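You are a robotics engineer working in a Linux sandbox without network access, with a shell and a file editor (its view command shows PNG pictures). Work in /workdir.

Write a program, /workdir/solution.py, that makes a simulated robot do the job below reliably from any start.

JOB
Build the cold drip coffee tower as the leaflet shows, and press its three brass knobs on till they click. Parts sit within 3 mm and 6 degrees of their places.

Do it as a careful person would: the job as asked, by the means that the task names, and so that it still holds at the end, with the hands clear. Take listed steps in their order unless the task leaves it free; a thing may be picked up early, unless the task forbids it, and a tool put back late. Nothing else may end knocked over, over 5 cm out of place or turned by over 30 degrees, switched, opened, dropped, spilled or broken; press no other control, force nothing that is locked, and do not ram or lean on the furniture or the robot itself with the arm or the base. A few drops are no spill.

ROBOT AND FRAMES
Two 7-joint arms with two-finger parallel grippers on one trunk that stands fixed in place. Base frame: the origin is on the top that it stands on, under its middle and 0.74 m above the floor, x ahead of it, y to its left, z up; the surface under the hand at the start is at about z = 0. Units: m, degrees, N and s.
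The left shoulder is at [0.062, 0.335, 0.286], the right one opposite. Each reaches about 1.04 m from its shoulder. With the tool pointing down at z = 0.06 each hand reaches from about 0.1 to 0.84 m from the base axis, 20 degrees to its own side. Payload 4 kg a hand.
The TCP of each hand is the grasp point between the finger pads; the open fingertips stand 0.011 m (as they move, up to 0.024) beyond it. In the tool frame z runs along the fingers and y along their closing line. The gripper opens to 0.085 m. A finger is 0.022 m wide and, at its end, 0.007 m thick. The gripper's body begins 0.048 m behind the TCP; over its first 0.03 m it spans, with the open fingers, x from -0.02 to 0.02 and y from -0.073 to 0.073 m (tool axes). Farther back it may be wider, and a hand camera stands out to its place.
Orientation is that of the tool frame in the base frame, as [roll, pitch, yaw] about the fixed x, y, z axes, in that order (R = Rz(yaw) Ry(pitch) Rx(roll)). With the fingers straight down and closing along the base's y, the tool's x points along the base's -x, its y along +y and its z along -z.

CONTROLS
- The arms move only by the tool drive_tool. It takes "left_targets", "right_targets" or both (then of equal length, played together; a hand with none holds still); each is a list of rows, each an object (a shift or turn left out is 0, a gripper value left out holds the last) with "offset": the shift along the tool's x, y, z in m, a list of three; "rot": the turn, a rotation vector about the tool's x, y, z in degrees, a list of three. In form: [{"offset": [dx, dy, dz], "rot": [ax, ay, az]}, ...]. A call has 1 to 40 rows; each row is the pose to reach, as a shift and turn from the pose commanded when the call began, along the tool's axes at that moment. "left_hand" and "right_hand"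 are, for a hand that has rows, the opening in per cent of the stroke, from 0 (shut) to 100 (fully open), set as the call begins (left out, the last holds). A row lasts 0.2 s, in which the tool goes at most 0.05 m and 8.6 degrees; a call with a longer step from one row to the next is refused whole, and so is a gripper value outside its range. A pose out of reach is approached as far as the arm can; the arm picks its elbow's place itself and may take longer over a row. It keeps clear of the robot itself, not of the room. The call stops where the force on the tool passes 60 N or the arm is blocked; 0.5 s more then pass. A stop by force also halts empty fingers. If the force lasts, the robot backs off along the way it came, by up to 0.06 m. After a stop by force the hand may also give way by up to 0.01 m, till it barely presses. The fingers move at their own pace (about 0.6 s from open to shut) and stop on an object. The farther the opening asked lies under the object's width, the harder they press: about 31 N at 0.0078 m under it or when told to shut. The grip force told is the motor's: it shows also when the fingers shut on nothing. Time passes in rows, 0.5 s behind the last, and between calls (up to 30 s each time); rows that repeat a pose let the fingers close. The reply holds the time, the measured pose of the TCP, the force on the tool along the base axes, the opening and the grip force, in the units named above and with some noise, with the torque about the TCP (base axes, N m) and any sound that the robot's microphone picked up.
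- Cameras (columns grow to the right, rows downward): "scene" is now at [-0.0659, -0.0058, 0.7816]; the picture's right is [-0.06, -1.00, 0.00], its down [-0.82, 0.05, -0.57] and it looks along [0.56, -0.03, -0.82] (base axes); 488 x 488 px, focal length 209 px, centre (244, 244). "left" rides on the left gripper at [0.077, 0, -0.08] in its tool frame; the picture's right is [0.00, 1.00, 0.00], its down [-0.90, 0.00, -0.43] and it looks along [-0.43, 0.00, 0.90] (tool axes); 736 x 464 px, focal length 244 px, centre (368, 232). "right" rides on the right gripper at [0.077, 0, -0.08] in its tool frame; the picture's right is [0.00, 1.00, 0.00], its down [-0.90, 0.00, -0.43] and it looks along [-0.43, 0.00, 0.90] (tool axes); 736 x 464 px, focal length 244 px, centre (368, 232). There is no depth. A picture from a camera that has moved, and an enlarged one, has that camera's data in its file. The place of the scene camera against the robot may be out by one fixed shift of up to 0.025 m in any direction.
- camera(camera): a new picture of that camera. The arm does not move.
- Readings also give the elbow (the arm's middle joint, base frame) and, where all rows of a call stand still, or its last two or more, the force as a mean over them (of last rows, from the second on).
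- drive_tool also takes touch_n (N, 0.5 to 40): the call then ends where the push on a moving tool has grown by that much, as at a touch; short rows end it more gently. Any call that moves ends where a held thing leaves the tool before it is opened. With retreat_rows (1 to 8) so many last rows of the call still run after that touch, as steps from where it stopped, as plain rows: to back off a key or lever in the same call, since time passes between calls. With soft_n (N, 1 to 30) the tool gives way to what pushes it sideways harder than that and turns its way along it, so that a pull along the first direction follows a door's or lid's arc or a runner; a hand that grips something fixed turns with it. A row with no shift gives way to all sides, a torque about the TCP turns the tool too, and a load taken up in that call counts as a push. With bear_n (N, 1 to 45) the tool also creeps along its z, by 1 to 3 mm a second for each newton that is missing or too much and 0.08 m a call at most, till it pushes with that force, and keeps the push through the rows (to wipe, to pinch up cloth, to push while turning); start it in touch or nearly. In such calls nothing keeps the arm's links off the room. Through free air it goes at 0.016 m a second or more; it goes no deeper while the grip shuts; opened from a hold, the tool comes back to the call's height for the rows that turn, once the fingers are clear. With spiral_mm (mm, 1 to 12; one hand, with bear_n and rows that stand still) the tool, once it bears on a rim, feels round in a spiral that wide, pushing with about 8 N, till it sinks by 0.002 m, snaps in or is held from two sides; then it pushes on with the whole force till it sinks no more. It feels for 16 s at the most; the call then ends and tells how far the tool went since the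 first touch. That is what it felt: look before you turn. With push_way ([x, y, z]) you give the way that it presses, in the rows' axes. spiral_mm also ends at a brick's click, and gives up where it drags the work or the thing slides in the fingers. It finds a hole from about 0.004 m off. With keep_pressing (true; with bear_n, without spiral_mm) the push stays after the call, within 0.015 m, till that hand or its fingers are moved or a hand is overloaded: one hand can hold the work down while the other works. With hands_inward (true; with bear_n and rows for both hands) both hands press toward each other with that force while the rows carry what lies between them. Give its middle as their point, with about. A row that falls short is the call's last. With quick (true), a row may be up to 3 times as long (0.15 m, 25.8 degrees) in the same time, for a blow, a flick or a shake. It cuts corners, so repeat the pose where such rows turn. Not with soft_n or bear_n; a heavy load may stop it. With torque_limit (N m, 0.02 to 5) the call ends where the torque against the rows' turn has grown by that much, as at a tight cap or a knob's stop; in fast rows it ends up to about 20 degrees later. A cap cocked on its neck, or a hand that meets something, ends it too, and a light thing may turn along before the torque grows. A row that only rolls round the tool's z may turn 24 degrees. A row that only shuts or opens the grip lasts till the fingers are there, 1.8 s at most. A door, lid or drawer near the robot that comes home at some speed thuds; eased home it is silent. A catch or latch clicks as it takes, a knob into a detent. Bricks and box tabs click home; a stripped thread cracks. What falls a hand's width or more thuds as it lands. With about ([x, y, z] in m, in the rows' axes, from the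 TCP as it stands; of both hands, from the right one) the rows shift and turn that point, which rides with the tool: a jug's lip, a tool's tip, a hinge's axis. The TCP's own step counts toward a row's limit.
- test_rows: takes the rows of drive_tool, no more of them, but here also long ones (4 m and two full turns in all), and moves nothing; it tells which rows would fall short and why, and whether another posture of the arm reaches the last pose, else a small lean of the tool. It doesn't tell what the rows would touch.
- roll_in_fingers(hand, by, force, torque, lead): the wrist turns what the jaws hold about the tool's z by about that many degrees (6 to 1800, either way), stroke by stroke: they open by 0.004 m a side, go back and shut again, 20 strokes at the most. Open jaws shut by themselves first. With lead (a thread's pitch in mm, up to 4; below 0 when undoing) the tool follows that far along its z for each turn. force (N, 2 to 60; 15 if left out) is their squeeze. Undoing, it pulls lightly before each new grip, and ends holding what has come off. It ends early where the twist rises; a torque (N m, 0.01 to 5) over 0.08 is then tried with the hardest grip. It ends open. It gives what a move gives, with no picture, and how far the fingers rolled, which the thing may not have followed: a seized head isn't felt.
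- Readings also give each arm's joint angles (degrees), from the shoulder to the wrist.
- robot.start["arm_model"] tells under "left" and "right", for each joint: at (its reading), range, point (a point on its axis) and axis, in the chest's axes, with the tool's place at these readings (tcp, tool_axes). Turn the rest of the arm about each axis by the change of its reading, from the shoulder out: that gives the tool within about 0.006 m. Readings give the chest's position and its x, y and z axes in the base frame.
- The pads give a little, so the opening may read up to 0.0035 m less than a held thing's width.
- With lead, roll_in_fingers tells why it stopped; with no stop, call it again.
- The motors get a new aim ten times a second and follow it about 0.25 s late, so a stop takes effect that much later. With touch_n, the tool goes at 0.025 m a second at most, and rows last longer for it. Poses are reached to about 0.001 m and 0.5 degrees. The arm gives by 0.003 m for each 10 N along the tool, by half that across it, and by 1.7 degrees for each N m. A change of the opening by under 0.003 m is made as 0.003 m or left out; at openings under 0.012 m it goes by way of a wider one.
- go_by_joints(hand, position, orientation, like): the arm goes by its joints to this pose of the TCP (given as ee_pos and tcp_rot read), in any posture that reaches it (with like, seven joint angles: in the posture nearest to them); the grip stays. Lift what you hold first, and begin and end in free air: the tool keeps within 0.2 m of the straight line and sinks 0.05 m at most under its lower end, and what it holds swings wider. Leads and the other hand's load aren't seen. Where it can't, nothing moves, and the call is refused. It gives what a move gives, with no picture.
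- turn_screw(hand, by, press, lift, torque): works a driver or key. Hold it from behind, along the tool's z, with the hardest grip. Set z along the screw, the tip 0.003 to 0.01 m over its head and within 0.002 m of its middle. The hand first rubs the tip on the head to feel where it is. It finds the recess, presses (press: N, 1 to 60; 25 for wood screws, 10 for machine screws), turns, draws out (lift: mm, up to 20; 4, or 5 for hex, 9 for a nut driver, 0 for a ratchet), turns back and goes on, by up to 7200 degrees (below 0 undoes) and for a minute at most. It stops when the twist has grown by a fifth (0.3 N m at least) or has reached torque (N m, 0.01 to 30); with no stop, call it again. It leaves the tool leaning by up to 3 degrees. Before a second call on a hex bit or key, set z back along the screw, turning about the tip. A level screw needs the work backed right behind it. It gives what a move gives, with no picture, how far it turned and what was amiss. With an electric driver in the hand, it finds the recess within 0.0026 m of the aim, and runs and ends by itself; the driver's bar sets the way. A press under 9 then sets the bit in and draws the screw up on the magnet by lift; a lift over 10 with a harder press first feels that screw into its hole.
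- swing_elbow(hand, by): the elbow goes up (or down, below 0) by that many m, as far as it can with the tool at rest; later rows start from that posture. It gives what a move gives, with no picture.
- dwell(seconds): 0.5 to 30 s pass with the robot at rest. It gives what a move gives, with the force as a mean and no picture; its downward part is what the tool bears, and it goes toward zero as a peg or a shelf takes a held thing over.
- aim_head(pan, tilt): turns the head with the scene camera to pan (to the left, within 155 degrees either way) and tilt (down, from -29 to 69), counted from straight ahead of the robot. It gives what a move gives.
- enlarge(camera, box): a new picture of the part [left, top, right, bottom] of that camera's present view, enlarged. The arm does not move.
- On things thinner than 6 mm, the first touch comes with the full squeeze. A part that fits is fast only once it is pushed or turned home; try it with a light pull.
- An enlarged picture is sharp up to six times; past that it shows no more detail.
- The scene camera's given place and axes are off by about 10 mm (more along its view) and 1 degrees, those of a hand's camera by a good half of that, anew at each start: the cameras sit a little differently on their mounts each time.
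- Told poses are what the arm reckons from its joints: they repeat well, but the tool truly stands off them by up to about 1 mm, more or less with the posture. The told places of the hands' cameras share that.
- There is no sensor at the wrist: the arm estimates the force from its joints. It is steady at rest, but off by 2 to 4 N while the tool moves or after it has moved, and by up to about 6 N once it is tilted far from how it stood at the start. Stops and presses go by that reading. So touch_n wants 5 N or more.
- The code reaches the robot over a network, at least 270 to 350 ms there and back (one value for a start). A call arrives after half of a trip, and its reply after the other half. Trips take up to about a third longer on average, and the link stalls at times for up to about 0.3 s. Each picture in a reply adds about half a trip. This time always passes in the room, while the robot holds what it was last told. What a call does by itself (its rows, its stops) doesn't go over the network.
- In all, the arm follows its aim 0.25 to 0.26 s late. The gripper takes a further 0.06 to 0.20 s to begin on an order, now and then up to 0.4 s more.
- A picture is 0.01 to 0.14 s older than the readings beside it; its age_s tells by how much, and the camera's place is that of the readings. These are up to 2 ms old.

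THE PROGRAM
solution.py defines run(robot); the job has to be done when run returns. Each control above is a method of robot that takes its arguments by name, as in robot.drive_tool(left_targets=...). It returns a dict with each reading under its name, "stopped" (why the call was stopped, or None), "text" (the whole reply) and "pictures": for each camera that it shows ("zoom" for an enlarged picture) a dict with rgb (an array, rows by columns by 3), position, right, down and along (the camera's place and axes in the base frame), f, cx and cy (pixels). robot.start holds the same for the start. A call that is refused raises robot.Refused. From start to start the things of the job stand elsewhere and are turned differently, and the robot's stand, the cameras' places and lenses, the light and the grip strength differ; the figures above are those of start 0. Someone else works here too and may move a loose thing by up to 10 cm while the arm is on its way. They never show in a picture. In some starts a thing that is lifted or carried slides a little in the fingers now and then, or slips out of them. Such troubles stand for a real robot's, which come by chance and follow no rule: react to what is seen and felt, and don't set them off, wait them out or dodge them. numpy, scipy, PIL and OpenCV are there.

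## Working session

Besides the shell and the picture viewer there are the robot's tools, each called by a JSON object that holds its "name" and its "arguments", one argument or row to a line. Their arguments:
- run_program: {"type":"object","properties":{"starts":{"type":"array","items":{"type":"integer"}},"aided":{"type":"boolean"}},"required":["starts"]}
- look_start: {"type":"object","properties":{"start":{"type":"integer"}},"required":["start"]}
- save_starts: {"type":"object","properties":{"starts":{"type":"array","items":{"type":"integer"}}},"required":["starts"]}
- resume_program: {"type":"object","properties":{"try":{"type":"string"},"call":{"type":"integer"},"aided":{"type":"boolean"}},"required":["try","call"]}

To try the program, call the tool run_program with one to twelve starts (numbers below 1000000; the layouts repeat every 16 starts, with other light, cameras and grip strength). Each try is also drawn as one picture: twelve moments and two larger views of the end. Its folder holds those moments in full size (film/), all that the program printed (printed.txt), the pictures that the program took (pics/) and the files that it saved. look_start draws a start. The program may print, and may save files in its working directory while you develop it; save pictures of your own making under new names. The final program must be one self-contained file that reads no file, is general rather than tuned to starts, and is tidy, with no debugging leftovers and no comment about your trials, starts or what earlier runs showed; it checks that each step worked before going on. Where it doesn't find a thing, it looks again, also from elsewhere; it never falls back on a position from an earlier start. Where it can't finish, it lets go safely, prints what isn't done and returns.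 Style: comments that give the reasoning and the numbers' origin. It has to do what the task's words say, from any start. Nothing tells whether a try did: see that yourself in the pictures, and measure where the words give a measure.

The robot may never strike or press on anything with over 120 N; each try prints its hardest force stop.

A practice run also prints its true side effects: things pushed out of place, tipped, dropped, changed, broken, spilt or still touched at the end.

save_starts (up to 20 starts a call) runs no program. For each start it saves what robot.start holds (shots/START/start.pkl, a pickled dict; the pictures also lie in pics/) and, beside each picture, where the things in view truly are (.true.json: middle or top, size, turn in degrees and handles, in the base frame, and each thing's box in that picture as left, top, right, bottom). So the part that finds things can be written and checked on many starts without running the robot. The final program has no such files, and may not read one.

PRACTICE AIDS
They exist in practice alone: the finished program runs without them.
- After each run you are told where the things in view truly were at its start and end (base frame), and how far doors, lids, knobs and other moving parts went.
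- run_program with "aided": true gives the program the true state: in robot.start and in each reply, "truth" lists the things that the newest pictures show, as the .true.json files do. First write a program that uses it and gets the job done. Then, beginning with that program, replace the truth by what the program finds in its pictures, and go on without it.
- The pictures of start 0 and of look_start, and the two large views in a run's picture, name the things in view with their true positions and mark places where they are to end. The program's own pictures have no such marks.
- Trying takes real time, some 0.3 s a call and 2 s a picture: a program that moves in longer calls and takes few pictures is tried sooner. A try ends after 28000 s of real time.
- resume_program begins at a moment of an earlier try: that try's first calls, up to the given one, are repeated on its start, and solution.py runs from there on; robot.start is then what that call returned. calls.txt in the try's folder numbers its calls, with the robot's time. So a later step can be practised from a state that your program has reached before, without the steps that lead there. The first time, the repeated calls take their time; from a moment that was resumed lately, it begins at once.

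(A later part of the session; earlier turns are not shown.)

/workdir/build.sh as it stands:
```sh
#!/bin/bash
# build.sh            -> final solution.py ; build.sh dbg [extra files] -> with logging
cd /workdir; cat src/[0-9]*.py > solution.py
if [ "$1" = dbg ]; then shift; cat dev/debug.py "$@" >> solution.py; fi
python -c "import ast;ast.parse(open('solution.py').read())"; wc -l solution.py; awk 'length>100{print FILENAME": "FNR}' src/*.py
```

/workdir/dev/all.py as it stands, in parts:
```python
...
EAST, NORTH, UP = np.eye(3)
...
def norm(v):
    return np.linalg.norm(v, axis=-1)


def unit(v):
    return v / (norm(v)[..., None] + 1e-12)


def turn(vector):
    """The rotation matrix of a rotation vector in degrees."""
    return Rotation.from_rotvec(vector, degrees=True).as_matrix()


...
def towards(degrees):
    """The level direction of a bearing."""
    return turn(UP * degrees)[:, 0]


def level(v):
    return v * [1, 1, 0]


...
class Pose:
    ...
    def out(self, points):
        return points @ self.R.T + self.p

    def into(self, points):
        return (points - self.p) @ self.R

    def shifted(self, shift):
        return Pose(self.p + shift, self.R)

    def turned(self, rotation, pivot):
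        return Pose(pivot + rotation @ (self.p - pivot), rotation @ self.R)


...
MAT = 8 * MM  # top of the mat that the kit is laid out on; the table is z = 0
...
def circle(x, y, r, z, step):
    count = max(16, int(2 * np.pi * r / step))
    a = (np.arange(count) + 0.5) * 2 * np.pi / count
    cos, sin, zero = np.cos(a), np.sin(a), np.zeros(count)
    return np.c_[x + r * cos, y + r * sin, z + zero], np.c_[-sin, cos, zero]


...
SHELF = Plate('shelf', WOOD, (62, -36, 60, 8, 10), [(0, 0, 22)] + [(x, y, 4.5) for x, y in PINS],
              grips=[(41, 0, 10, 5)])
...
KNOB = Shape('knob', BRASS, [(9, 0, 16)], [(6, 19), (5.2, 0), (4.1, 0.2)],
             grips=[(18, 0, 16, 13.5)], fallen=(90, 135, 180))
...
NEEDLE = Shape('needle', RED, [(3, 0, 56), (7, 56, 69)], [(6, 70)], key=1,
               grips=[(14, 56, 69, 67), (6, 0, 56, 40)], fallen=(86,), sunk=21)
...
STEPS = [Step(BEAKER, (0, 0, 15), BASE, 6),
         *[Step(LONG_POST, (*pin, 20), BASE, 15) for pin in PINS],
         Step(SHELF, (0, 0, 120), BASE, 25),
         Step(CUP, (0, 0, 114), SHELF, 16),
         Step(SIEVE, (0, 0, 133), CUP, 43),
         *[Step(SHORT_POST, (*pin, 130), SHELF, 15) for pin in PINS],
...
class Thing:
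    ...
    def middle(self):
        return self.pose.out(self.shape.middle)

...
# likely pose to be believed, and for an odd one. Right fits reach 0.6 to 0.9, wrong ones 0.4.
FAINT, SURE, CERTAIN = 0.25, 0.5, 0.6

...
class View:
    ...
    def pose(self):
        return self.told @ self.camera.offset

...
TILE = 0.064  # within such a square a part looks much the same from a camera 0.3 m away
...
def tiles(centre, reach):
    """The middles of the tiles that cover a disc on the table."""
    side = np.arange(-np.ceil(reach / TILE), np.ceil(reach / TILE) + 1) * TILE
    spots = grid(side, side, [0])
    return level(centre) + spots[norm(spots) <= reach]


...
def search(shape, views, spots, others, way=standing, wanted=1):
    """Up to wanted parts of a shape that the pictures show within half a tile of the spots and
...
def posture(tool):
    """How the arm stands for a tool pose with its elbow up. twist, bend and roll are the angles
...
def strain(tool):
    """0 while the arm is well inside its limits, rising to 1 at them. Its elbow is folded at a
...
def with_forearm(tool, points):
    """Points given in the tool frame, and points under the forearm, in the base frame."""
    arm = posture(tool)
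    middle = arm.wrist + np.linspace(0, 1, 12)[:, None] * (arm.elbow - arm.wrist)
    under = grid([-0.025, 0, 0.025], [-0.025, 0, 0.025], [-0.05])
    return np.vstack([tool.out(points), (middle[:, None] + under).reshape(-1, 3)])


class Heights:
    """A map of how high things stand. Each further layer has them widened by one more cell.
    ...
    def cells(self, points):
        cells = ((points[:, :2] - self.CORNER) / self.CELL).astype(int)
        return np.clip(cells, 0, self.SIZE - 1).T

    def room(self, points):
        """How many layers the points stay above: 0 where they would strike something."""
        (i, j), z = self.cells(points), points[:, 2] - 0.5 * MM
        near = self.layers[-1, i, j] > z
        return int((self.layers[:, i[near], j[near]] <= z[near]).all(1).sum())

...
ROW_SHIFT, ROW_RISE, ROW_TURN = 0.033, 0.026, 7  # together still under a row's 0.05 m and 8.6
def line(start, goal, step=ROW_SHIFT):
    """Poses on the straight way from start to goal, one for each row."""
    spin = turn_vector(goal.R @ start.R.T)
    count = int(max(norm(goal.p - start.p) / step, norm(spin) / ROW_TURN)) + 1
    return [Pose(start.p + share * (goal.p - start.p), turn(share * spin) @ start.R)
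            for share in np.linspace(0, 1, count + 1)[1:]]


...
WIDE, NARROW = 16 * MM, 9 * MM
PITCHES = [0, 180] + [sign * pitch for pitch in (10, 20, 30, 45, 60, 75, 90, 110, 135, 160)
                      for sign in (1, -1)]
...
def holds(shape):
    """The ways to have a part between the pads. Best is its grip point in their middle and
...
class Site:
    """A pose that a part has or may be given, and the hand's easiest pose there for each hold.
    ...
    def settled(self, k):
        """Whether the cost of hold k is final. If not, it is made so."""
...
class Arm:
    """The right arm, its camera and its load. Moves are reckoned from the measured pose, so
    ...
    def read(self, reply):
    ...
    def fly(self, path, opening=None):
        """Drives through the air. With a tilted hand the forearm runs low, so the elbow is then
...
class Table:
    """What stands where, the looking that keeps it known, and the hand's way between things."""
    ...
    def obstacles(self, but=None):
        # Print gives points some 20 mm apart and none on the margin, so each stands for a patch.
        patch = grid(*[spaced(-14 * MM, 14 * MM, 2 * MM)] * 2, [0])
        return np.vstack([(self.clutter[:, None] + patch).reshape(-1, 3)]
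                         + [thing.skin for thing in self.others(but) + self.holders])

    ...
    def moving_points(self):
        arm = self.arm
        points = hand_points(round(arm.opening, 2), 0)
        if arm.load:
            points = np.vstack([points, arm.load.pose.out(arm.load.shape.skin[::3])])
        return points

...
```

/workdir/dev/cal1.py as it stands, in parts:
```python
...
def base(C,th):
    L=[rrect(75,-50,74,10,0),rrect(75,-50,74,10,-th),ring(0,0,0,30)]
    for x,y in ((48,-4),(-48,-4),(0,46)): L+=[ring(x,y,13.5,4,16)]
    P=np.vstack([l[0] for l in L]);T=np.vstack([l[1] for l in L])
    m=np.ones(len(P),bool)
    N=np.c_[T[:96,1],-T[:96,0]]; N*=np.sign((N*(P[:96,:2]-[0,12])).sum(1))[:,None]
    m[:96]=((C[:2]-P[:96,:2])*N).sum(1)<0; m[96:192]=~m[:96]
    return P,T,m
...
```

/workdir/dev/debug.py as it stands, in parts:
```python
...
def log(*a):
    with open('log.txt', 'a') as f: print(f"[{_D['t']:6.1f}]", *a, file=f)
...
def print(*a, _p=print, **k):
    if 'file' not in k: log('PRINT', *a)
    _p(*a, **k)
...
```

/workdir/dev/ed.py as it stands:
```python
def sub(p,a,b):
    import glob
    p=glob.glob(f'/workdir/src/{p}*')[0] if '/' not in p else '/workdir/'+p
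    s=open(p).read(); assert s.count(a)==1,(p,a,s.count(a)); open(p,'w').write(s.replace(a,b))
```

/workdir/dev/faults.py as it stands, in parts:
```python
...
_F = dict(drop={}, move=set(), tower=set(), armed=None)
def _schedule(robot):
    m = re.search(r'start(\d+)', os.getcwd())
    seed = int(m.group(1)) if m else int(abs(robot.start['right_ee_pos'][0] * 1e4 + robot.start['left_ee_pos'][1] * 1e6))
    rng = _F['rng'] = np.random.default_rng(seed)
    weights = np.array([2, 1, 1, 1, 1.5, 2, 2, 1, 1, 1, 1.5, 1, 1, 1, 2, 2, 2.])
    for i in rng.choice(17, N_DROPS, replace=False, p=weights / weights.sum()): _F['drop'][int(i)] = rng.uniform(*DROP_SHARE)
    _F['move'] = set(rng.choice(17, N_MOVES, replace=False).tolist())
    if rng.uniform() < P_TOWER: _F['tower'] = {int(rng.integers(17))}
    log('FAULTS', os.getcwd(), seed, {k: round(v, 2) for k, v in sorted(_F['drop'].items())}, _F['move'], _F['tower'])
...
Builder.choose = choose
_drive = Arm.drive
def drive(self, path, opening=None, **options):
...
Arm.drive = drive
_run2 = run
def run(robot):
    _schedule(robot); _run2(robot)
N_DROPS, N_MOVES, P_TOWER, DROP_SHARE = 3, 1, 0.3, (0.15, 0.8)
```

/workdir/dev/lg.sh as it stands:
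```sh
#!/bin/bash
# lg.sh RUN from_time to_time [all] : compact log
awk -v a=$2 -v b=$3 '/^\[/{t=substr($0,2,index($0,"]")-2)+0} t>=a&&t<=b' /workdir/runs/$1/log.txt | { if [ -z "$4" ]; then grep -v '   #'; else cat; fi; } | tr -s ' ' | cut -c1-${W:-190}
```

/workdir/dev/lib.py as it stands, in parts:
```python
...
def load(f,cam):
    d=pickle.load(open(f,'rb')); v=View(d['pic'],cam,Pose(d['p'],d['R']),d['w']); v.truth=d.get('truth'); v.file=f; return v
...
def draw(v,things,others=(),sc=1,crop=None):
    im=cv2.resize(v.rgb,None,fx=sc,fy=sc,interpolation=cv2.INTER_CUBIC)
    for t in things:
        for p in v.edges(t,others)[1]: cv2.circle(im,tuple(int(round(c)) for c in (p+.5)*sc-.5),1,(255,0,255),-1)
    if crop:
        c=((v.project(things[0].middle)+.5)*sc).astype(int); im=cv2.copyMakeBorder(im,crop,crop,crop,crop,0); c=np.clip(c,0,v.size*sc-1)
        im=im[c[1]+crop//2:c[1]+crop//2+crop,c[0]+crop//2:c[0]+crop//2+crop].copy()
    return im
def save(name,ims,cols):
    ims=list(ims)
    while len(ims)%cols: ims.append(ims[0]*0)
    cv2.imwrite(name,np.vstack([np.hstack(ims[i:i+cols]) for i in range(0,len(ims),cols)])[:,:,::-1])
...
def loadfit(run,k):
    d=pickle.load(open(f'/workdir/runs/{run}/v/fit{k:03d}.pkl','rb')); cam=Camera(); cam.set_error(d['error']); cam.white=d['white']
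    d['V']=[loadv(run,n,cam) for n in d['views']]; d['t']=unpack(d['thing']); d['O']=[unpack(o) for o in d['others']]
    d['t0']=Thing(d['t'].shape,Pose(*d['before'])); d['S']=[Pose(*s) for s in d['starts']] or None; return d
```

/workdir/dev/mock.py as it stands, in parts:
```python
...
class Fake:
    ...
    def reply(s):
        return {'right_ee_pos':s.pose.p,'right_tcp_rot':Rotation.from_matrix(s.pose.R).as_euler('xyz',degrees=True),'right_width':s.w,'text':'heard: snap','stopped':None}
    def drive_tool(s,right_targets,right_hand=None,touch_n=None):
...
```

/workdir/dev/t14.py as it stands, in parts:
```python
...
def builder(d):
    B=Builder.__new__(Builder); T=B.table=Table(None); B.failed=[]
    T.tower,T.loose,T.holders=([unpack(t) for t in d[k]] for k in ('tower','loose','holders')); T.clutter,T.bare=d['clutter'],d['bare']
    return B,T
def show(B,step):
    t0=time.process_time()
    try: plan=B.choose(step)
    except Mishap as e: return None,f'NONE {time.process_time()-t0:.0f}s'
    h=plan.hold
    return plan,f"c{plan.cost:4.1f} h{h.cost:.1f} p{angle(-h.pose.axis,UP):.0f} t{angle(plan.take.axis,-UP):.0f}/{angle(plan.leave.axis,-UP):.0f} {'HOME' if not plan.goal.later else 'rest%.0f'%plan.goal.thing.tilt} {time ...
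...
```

```bash
cd /workdir/dev && W=220 ./lg.sh 015_start49 0 5000 | tail -40; ls ../runs/015_start49/v | grep state | tail -5; W=220 ./lg.sh 015_start45 0 5000 | grep -n -A14 "FAULT drop shelf" | head -60
```

```text
[ 612.4] ===== knob 14
[ 612.4] PRINT knob: none is to be seen where the hand can take it
[ 639.1] FIT72 [75, 76, 77] 0.82 moved [-0. -0. -0.1] bowl [410.1 134.7 46.6] tilt 0.2 err [0.1 0.7 0.6] true tilt 0
[ 639.1] FIT73 [75, 76, 77] 0.87 moved [-0. -0. -0.1] lid [523. 91. 23.6] tilt 0.9 err [ 0. -0. 1.6] true tilt 0
[ 639.1] FIT74 [75, 76, 77] 0.73 moved [-0.3 0.1 -0.2] needle [335.1 67.9 45.7] tilt 1.0 err [-0.9 0.9 0.7] true tilt 0
[ 639.1] FIT75 [75, 76, 77] 0.78 moved [0.1 0.1 0.3] knob [386.3 50.6 18. ] tilt 1.5 err [ -20.7 41.6 -224. ] true tilt 0
[ 639.1] ===== knob 14
[ 639.1] PRINT knob: none is to be seen where the hand can take it
[ 665.0] FIT76 [78, 79, 80] 0.80 moved [ 0. -0.2 0.2] bowl [410.1 134.6 46.8] tilt 0.2 err [0.1 0.6 0.8] true tilt 0
[ 665.0] FIT77 [78, 79, 80] 0.87 moved [-0.1 -0.2 0.4] lid [522.9 90.8 24. ] tilt 0.8 err [-0.1 -0.2 2. ] true tilt 0
[ 665.0] FIT78 [78, 79, 80] 0.75 moved [-0.2 -0.2 0.1] needle [334.9 67.7 45.7] tilt 1.3 err [-1.1 0.7 0.7] true tilt 0
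[ 665.0] FIT79 [78, 79, 80] 0.75 moved [-0. -0.1 0.3] knob [386.2 50.5 18.3] tilt 1.7 err [ -20.8 41.5 -223.7] true tilt 0
[ 665.0] ===== knob 14
[ 665.0] PRINT knob: none is to be seen where the hand can take it
[ 690.9] FIT80 [81, 82, 83] 0.81 moved [ 0.1 0.2 -0. ] bowl [410.2 134.8 46.8] tilt 0.1 err [0.2 0.8 0.8] true tilt 0
[ 690.9] FIT81 [81, 82, 83] 0.86 moved [ 0.1 0.2 -0.2] lid [523. 91. 23.8] tilt 0.9 err [0. 0. 1.8] true tilt 0
[ 690.9] FIT82 [81, 82, 83] 0.75 moved [-0.1 0.1 0.1] needle [334.8 67.8 45.9] tilt 1.6 err [-1.2 0.8 0.9] true tilt 0
[ 690.9] FIT83 [81, 82, 83] 0.75 moved [0.1 0.2 0.4] knob [386.4 50.7 18.7] tilt 1.8 err [ -20.6 41.7 -223.3] true tilt 0
[ 690.9] ===== knob 14
[ 690.9] PRINT knob: none is to be seen where the hand can take it
[ 719.0] FIT84 [84, 85, 86] 0.81 moved [-0. 0.1 -0. ] bowl [410.2 134.8 46.8] tilt 0.1 err [0.2 0.8 0.8] true tilt 0
[ 719.0] FIT85 [84, 85, 86] 0.84 moved [ 0. 0.1 -0.1] lid [523. 91.2 23.7] tilt 0.9 err [0. 0.2 1.7] true tilt 0
[ 719.0] FIT86 [84, 85, 86] 0.75 moved [-0. 0. 0.] needle [334.8 67.9 45.9] tilt 1.6 err [-1.2 0.9 0.9] true tilt 0
[ 719.0] FIT87 [84, 85, 86] 0.80 moved [ 0. -0. 0.2] knob [386.4 50.7 18.9] tilt 1.9 err [ -20.6 41.7 -223.1] true tilt 0
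[ 719.0] ===== knob 14
[ 719.0] PRINT knob: none is to be seen where the hand can take it
[ 746.0] FIT88 [87, 88, 89] 0.80 moved [-0.1 -0.1 -0.1] bowl [410.1 134.7 46.7] tilt 0.1 err [0.1 0.7 0.7] true tilt 0
[ 746.0] FIT89 [87, 88, 89] 0.85 moved [-0. -0.2 -0. ] lid [523. 91. 23.7] tilt 0.9 err [ 0. -0. 1.7] true tilt 0
[ 746.0] FIT90 [87, 88, 89] 0.75 moved [-0.2 0. -0. ] needle [334.6 67.9 45.9] tilt 1.8 err [-1.4 0.9 0.9] true tilt 0
[ 746.0] FIT91 [87, 88, 89] 0.78 moved [-0.1 -0.1 0.1] knob [386.3 50.6 18.9] tilt 1.8 err [ -20.7 41.6 -223.1] true tilt 0
[ 746.0] ===== knob 14
[ 746.0] PRINT knob: none is to be seen where the hand can take it
[ 773.4] FIT92 [90, 91, 92] 0.80 moved [ 0.1 -0. 0.2] bowl [410.2 134.7 46.9] tilt 0.1 err [0.2 0.7 0.9] true tilt 0
[ 773.4] FIT93 [90, 91, 92] 0.87 moved [-0. 0. 0.2] lid [523. 91. 23.8] tilt 0.9 err [0. 0. 1.8] true tilt 0
[ 773.4] FIT94 [90, 91, 92] 0.73 moved [ 0.1 -0.1 0.1] needle [334.7 67.8 46. ] tilt 1.8 err [-1.3 0.8 1. ] true tilt 0
[ 773.4] FIT95 [90, 91, 92] 0.82 moved [ 0.1 -0. 0.2] knob [386.4 50.6 19.1] tilt 1.9 err [ -20.6 41.6 -222.9] true tilt 0
[ 773.4] ===== knob 14
[ 773.4] PRINT knob: none is to be seen where the hand can take it
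[ 773.4] PRINT Stopped: the knob could not be fitted. Not fitted: knob, bowl, needle, lid
[ 786.0] END cpu 163.412709905 MB 377
state248.pkl
state255.pkl
state262.pkl
state269.pkl
state276.pkl
130:[ 445.2] FAULT drop shelf 12 18 [326.8 -33.9 280.1]
131-[ 448.6] PRINT shelf: it slipped out of the fingers
132-[ 466.8] FIT54 [56, 57, 58] 0.28 moved [0. 0. 0.] shelf [ 429.5 -106.9 227. ] tilt 0.0 err [-0.5 1.1 94. ] true tilt 0
133-[ 466.8] FIT55 [56, 57, 58] 0.81 moved [0.1 3.2 0.2] bowl [410.3 67.4 46.4] tilt 0.1 err [0.3 0.4 0.4] true tilt 0
134-[ 466.8] FIT56 [56, 57, 58] 0.72 moved [0.1 0. 0.4] lid [353.6 127.8 22.7] tilt 0.8 err [-0.4 0.8 0.7] true tilt 0
135-[ 466.8] FIT57 [56, 57, 58] 0.17 moved [0. 0. 0.] needle [336.3 -3.2 45.9] tilt 0.3 
136-[ 466.8] FIT58 [56, 57, 58] 0.29 moved [0. 0. 0.] knob [386.5 7.6 18. ] tilt 0.5 err [ 0.5 0.6 -0. ] true tilt 0
137-[ 466.8] FIT59 [56, 57, 58] 0.24 moved [0. 0. 0.] knob [321.3 45.5 18.4] tilt 0.1 err [0.3 0.5 0.4] true tilt 0
138-[ 466.8] FIT60 [56, 57, 58] 0.90 moved [0.1 0.3 0.3] knob [246.6 14.6 18.2] tilt 0.5 err [0.6 0.6 0.2] true tilt 0
139-[ 466.8] SEARCH shelf [56, 57, 58] 13.1s 
140- 0.28 shelf [357.7 16.8 32.2] tilt 5.9 err [ -6.3 10.8 -31.8] true tilt 136
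141-[ 466.8] SEARCH needle [56, 57, 58] 1.1s 
142- 0.68 needle [ 454.7 -190.5 34.1] tilt 17.6 
143-[ 466.8] SEARCH knob [56, 57, 58] 12.7s 
144- 0.74 knob [ 497.9 -126.6 36.9] tilt 92.4 err [ 111.9 -133.6 18.9] true tilt 0 
```

```bash
cd /workdir/dev && cat > t28.py <<'EOF'
from t14 import *
d=pickle.load(open('/workdir/runs/015_start49/v/state276.pkl','rb')); B,T=builder(d)
k=[t for t in T.loose if t.shape is KNOB][0]; base=T.tower[0].pose
print('knob in base',base.into(k.middle)*1e3,'base',base.p*1e3, 'clutter near',(base.into(T.clutter)[norm(level(T.clutter-k.middle))<.15]*1e3).round().tolist()[::5])
for t in T.loose+T.holders: print(t.shape.name,(base.into(t.middle)*1e3).round())
print(show(B,STEPS[13]))
H=Heights(T.obstacles(k)); S=Site(k,H)
for i in range(len(S.holds)): S.settled(i)
print(np.isfinite(S.costs).sum(), np.sort(S.costs)[:10])
im=np.uint8(np.clip(H.layers[0],0,.3)/.3*255); c=H.cells(k.middle[None])[:,0]; im=cv2.applyColorMap(im,cv2.COLORMAP_TURBO); cv2.circle(im,(int(c[1]),int(c[0])),4,(255,255,255),-1)
cv2.imwrite('../pics/h.png',cv2.resize(im[c[0]-120:c[0]+120,c[1]-120:c[1]+120][::-1,::-1],None,fx=3,fy=3,interpolation=0))
EOF
OMP_NUM_THREADS=1 python t28.py
```

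```text
knob in base [ 92.18 -18.18  11.29] base [438.79 -27.43   7.99] clutter near []
bowl [135. -94.  39.]
lid [  24. -143.   16.]
needle [141.   6.  38.]
knob [ 92. -18.  11.]
rail [-384.   -8.    6.]
rail [-296.   -8.    7.]
rail [302.  -8.   7.]
rail [390.  -7.   8.]
block [141.   5.  11.]
peg [161. 106.   8.]
peg [271. 106.   8.]
peg [216. 106.   8.]
peg [-270.  106.    7.]
peg [-160.  105.    7.]
peg [-215.  105.    7.]
(None, 'NONE 14s')
0 [inf inf inf inf inf inf inf inf inf inf]
```

View /workdir/pics/h.png

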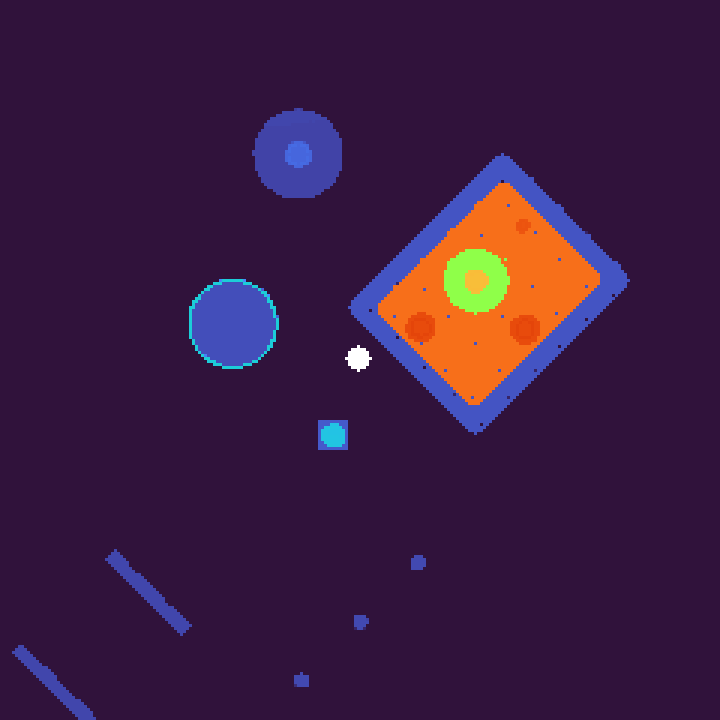

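```bash
cd /workdir/dev && cat > t28.py <<'EOF'
from t14 import *
import lib
d=pickle.load(open('/workdir/runs/015_start49/v/state276.pkl','rb')); B,T=builder(d)
for extra,wide in ([],.009),([15,-15,25,-25],.016),([15,-15,25,-25],.009):
    lib.PITCHES[:]=lib.PITCHES[:22]+extra; lib.WIDE=wide; holds.cache_clear()
    print(extra,wide,show(B,STEPS[13])[1],flush=True)
EOF
cat > t29.py <<'EOF'
from lib import *
import time
d=loadfit('015_start45',54); V=d['V']; O=[t for t in d['O'] if t.shape not in (NEEDLE,)]
tr=[k for v in V for k in v.truth if k['name']=='tower shelf' and k['tilt']>10][0]; c=np.array(tr['centre']); print(tr)
t0=time.time(); F=search(SHELF,V,tiles(np.array([.3268,-.0339,0]),.17),O,fallen,3); print([(round(m,2),round(norm(level(t.middle-c))*1e3)) for m,t in F],time.time()-t0,flush=True)
t0=time.time(); F=search(SHELF,V,tiles(F[0][1].middle,TILE),O,anyhow); print([(round(m,2),(t.middle-c)*1e3,t.tilt) for m,t in F],time.time()-t0)
save('../pics/sf.png',[draw(v,[F[0][1]]) for v in V],2)
EOF
export OMP_NUM_THREADS=1; python t28.py > a.txt 2>&1 & python t29.py; wait; cat a.txt
```

```text
{'name': 'tower shelf', 'centre': [0.364, 0.006, 0.064], 'size': [0.124, 0.096, 0.01], 'yaw': -43.0, 'tilt': 136, 'foot_top_z': [0.008, 0.12]}
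[(np.float64(0.27), 9), (np.float64(0.17), 102)] 13.087833166122437
[(np.float64(0.88), array([0.59, 0.66, 0.42]), np.float64(43.57380263856811))] 47.8804144859314
[] 0.009 NONE 13s
[15, -15, 25, -25] 0.016 c25.5 h9.4 p15 t17/15 HOME 17s
[15, -15, 25, -25] 0.009 c19.6 h1.4 p15 t17/15 rest0 17s
```

View /workdir/pics/sf.png

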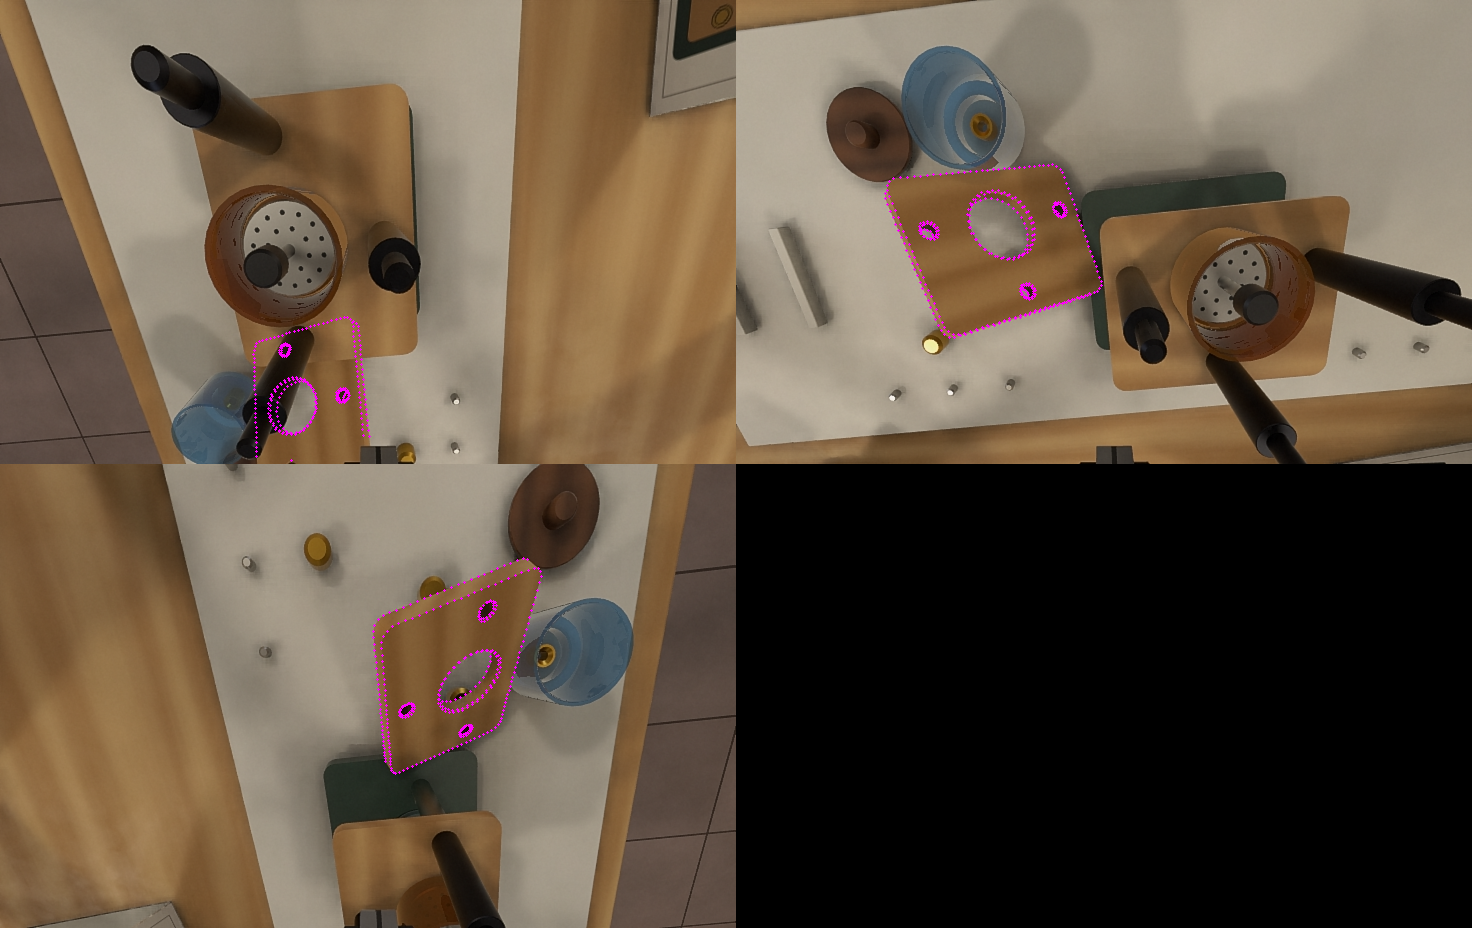

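```bash
cd /workdir/dev && python - <<'EOF'
from ed import sub
sub('40','FAINT, SURE, CERTAIN = 0.25, 0.5, 0.6','FAINT, SURE, CERTAIN = 0.15, 0.5, 0.6')
sub('50','for pitch in (10, 20, 30, 45','for pitch in (10, 15, 20, 30, 45')
s=open('faults.py').read()
a=s.index('_drive = Arm.drive'); b=s.index('_run2 = run')
s=s[:a]+'''_travel = Table.travel
def travel(self, goal, opening=None):
    arm, rng = self.arm, _F['rng']
    if arm.load and _F['armed'] is not None:
        _F['armed'] = None; shape = arm.load.shape
        H, pts = Heights(self.obstacles(), floor=MAT), self.moving_points()
        tilt = rng.uniform(35, 65) if rng.uniform() < P_TILT else 0
        inward = unit(level(self.tower[0].middle - arm.pose.p))
        for tries in range(300):
            up = arm.pose.shifted(UP * (rng.uniform(0.03, 0.05) + tries * 0.0004 if shape.glass or tilt else rng.uniform(0.06, 0.13)))
            to = up.turned(turn(towards(rng.uniform(0, 360)) * tilt), (up @ arm.load.pose).out(shape.middle)).shifted(inward * rng.uniform(0, 0.05))
            way = line(up, to)
            if all(H.room(with_forearm(p, pts)) > 3 and not strain(p) for p in way) and (up @ arm.load.pose).p[2] > 0.04: break
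        else: way = [up]
        arm.drive(line(arm.pose, up, ROW_RISE)); arm.fly(way); log('FAULT drop', shape.name, round(tilt), arm.pose.p * 1e3)
        arm.drive([arm.pose] * 2, arm.load.width + 0.012)
        arm.drive(line(arm.pose, arm.pose.shifted(UP * 0.05), 0.02)); arm.drive([arm.pose] * 3, 0)
        log('FAULT did not drop')
    return _travel(self, goal, opening)
Table.travel = travel
'''+s[b:]
s=s.replace("weights = np.array([2, 1, 1, 1, 1.5, 2, 2, 1, 1, 1, 1.5, 1, 1, 1, 2, 2, 2.])","weights = np.array([1, 1, 1, 1, 1, 1, 2, 1, 1, 1, 1, 2, 2, 2, 1, 2, 2.])")
s=s.replace("N_DROPS, N_MOVES, P_TOWER, DROP_SHARE = 3, 1, 0.3, (0.15, 0.8)","N_DROPS, N_MOVES, P_TOWER, DROP_SHARE, P_TILT = 3, 1, 0.2, (0.15, 0.8), 0.6")
open('faults.py','w').write(s)
s=open('mock.py').read()
s=s.replace("'right_width':s.w,","'right_width':s.w,'right_elbow':posture(s.pose).elbow,'right_wrist_force':[0,0,0],")
open('mock.py','w').write(s)
EOF
export OMP_NUM_THREADS=1; timeout 500 python mock.py 1,11,90,0 1,1,90,1 2>&1 | tail; cd ..; ./build.sh dbg dev/faults.py; rm -rf src_v017; cp -r src src_v017
```

```text
1,11,90,0 13 194 {'stretch': (0.36, 0.56), 'twist': (0.0, 46.44), 'bend': (25.59, 98.03), 'roll': (-141.09, 37.77)}
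1,1,90,1 3 169 {'stretch': (0.48, 0.7), 'twist': (0.0, 57.17), 'bend': (48.24, 92.02), 'roll': (-129.12, 18.8)}
1880 solution.py
```

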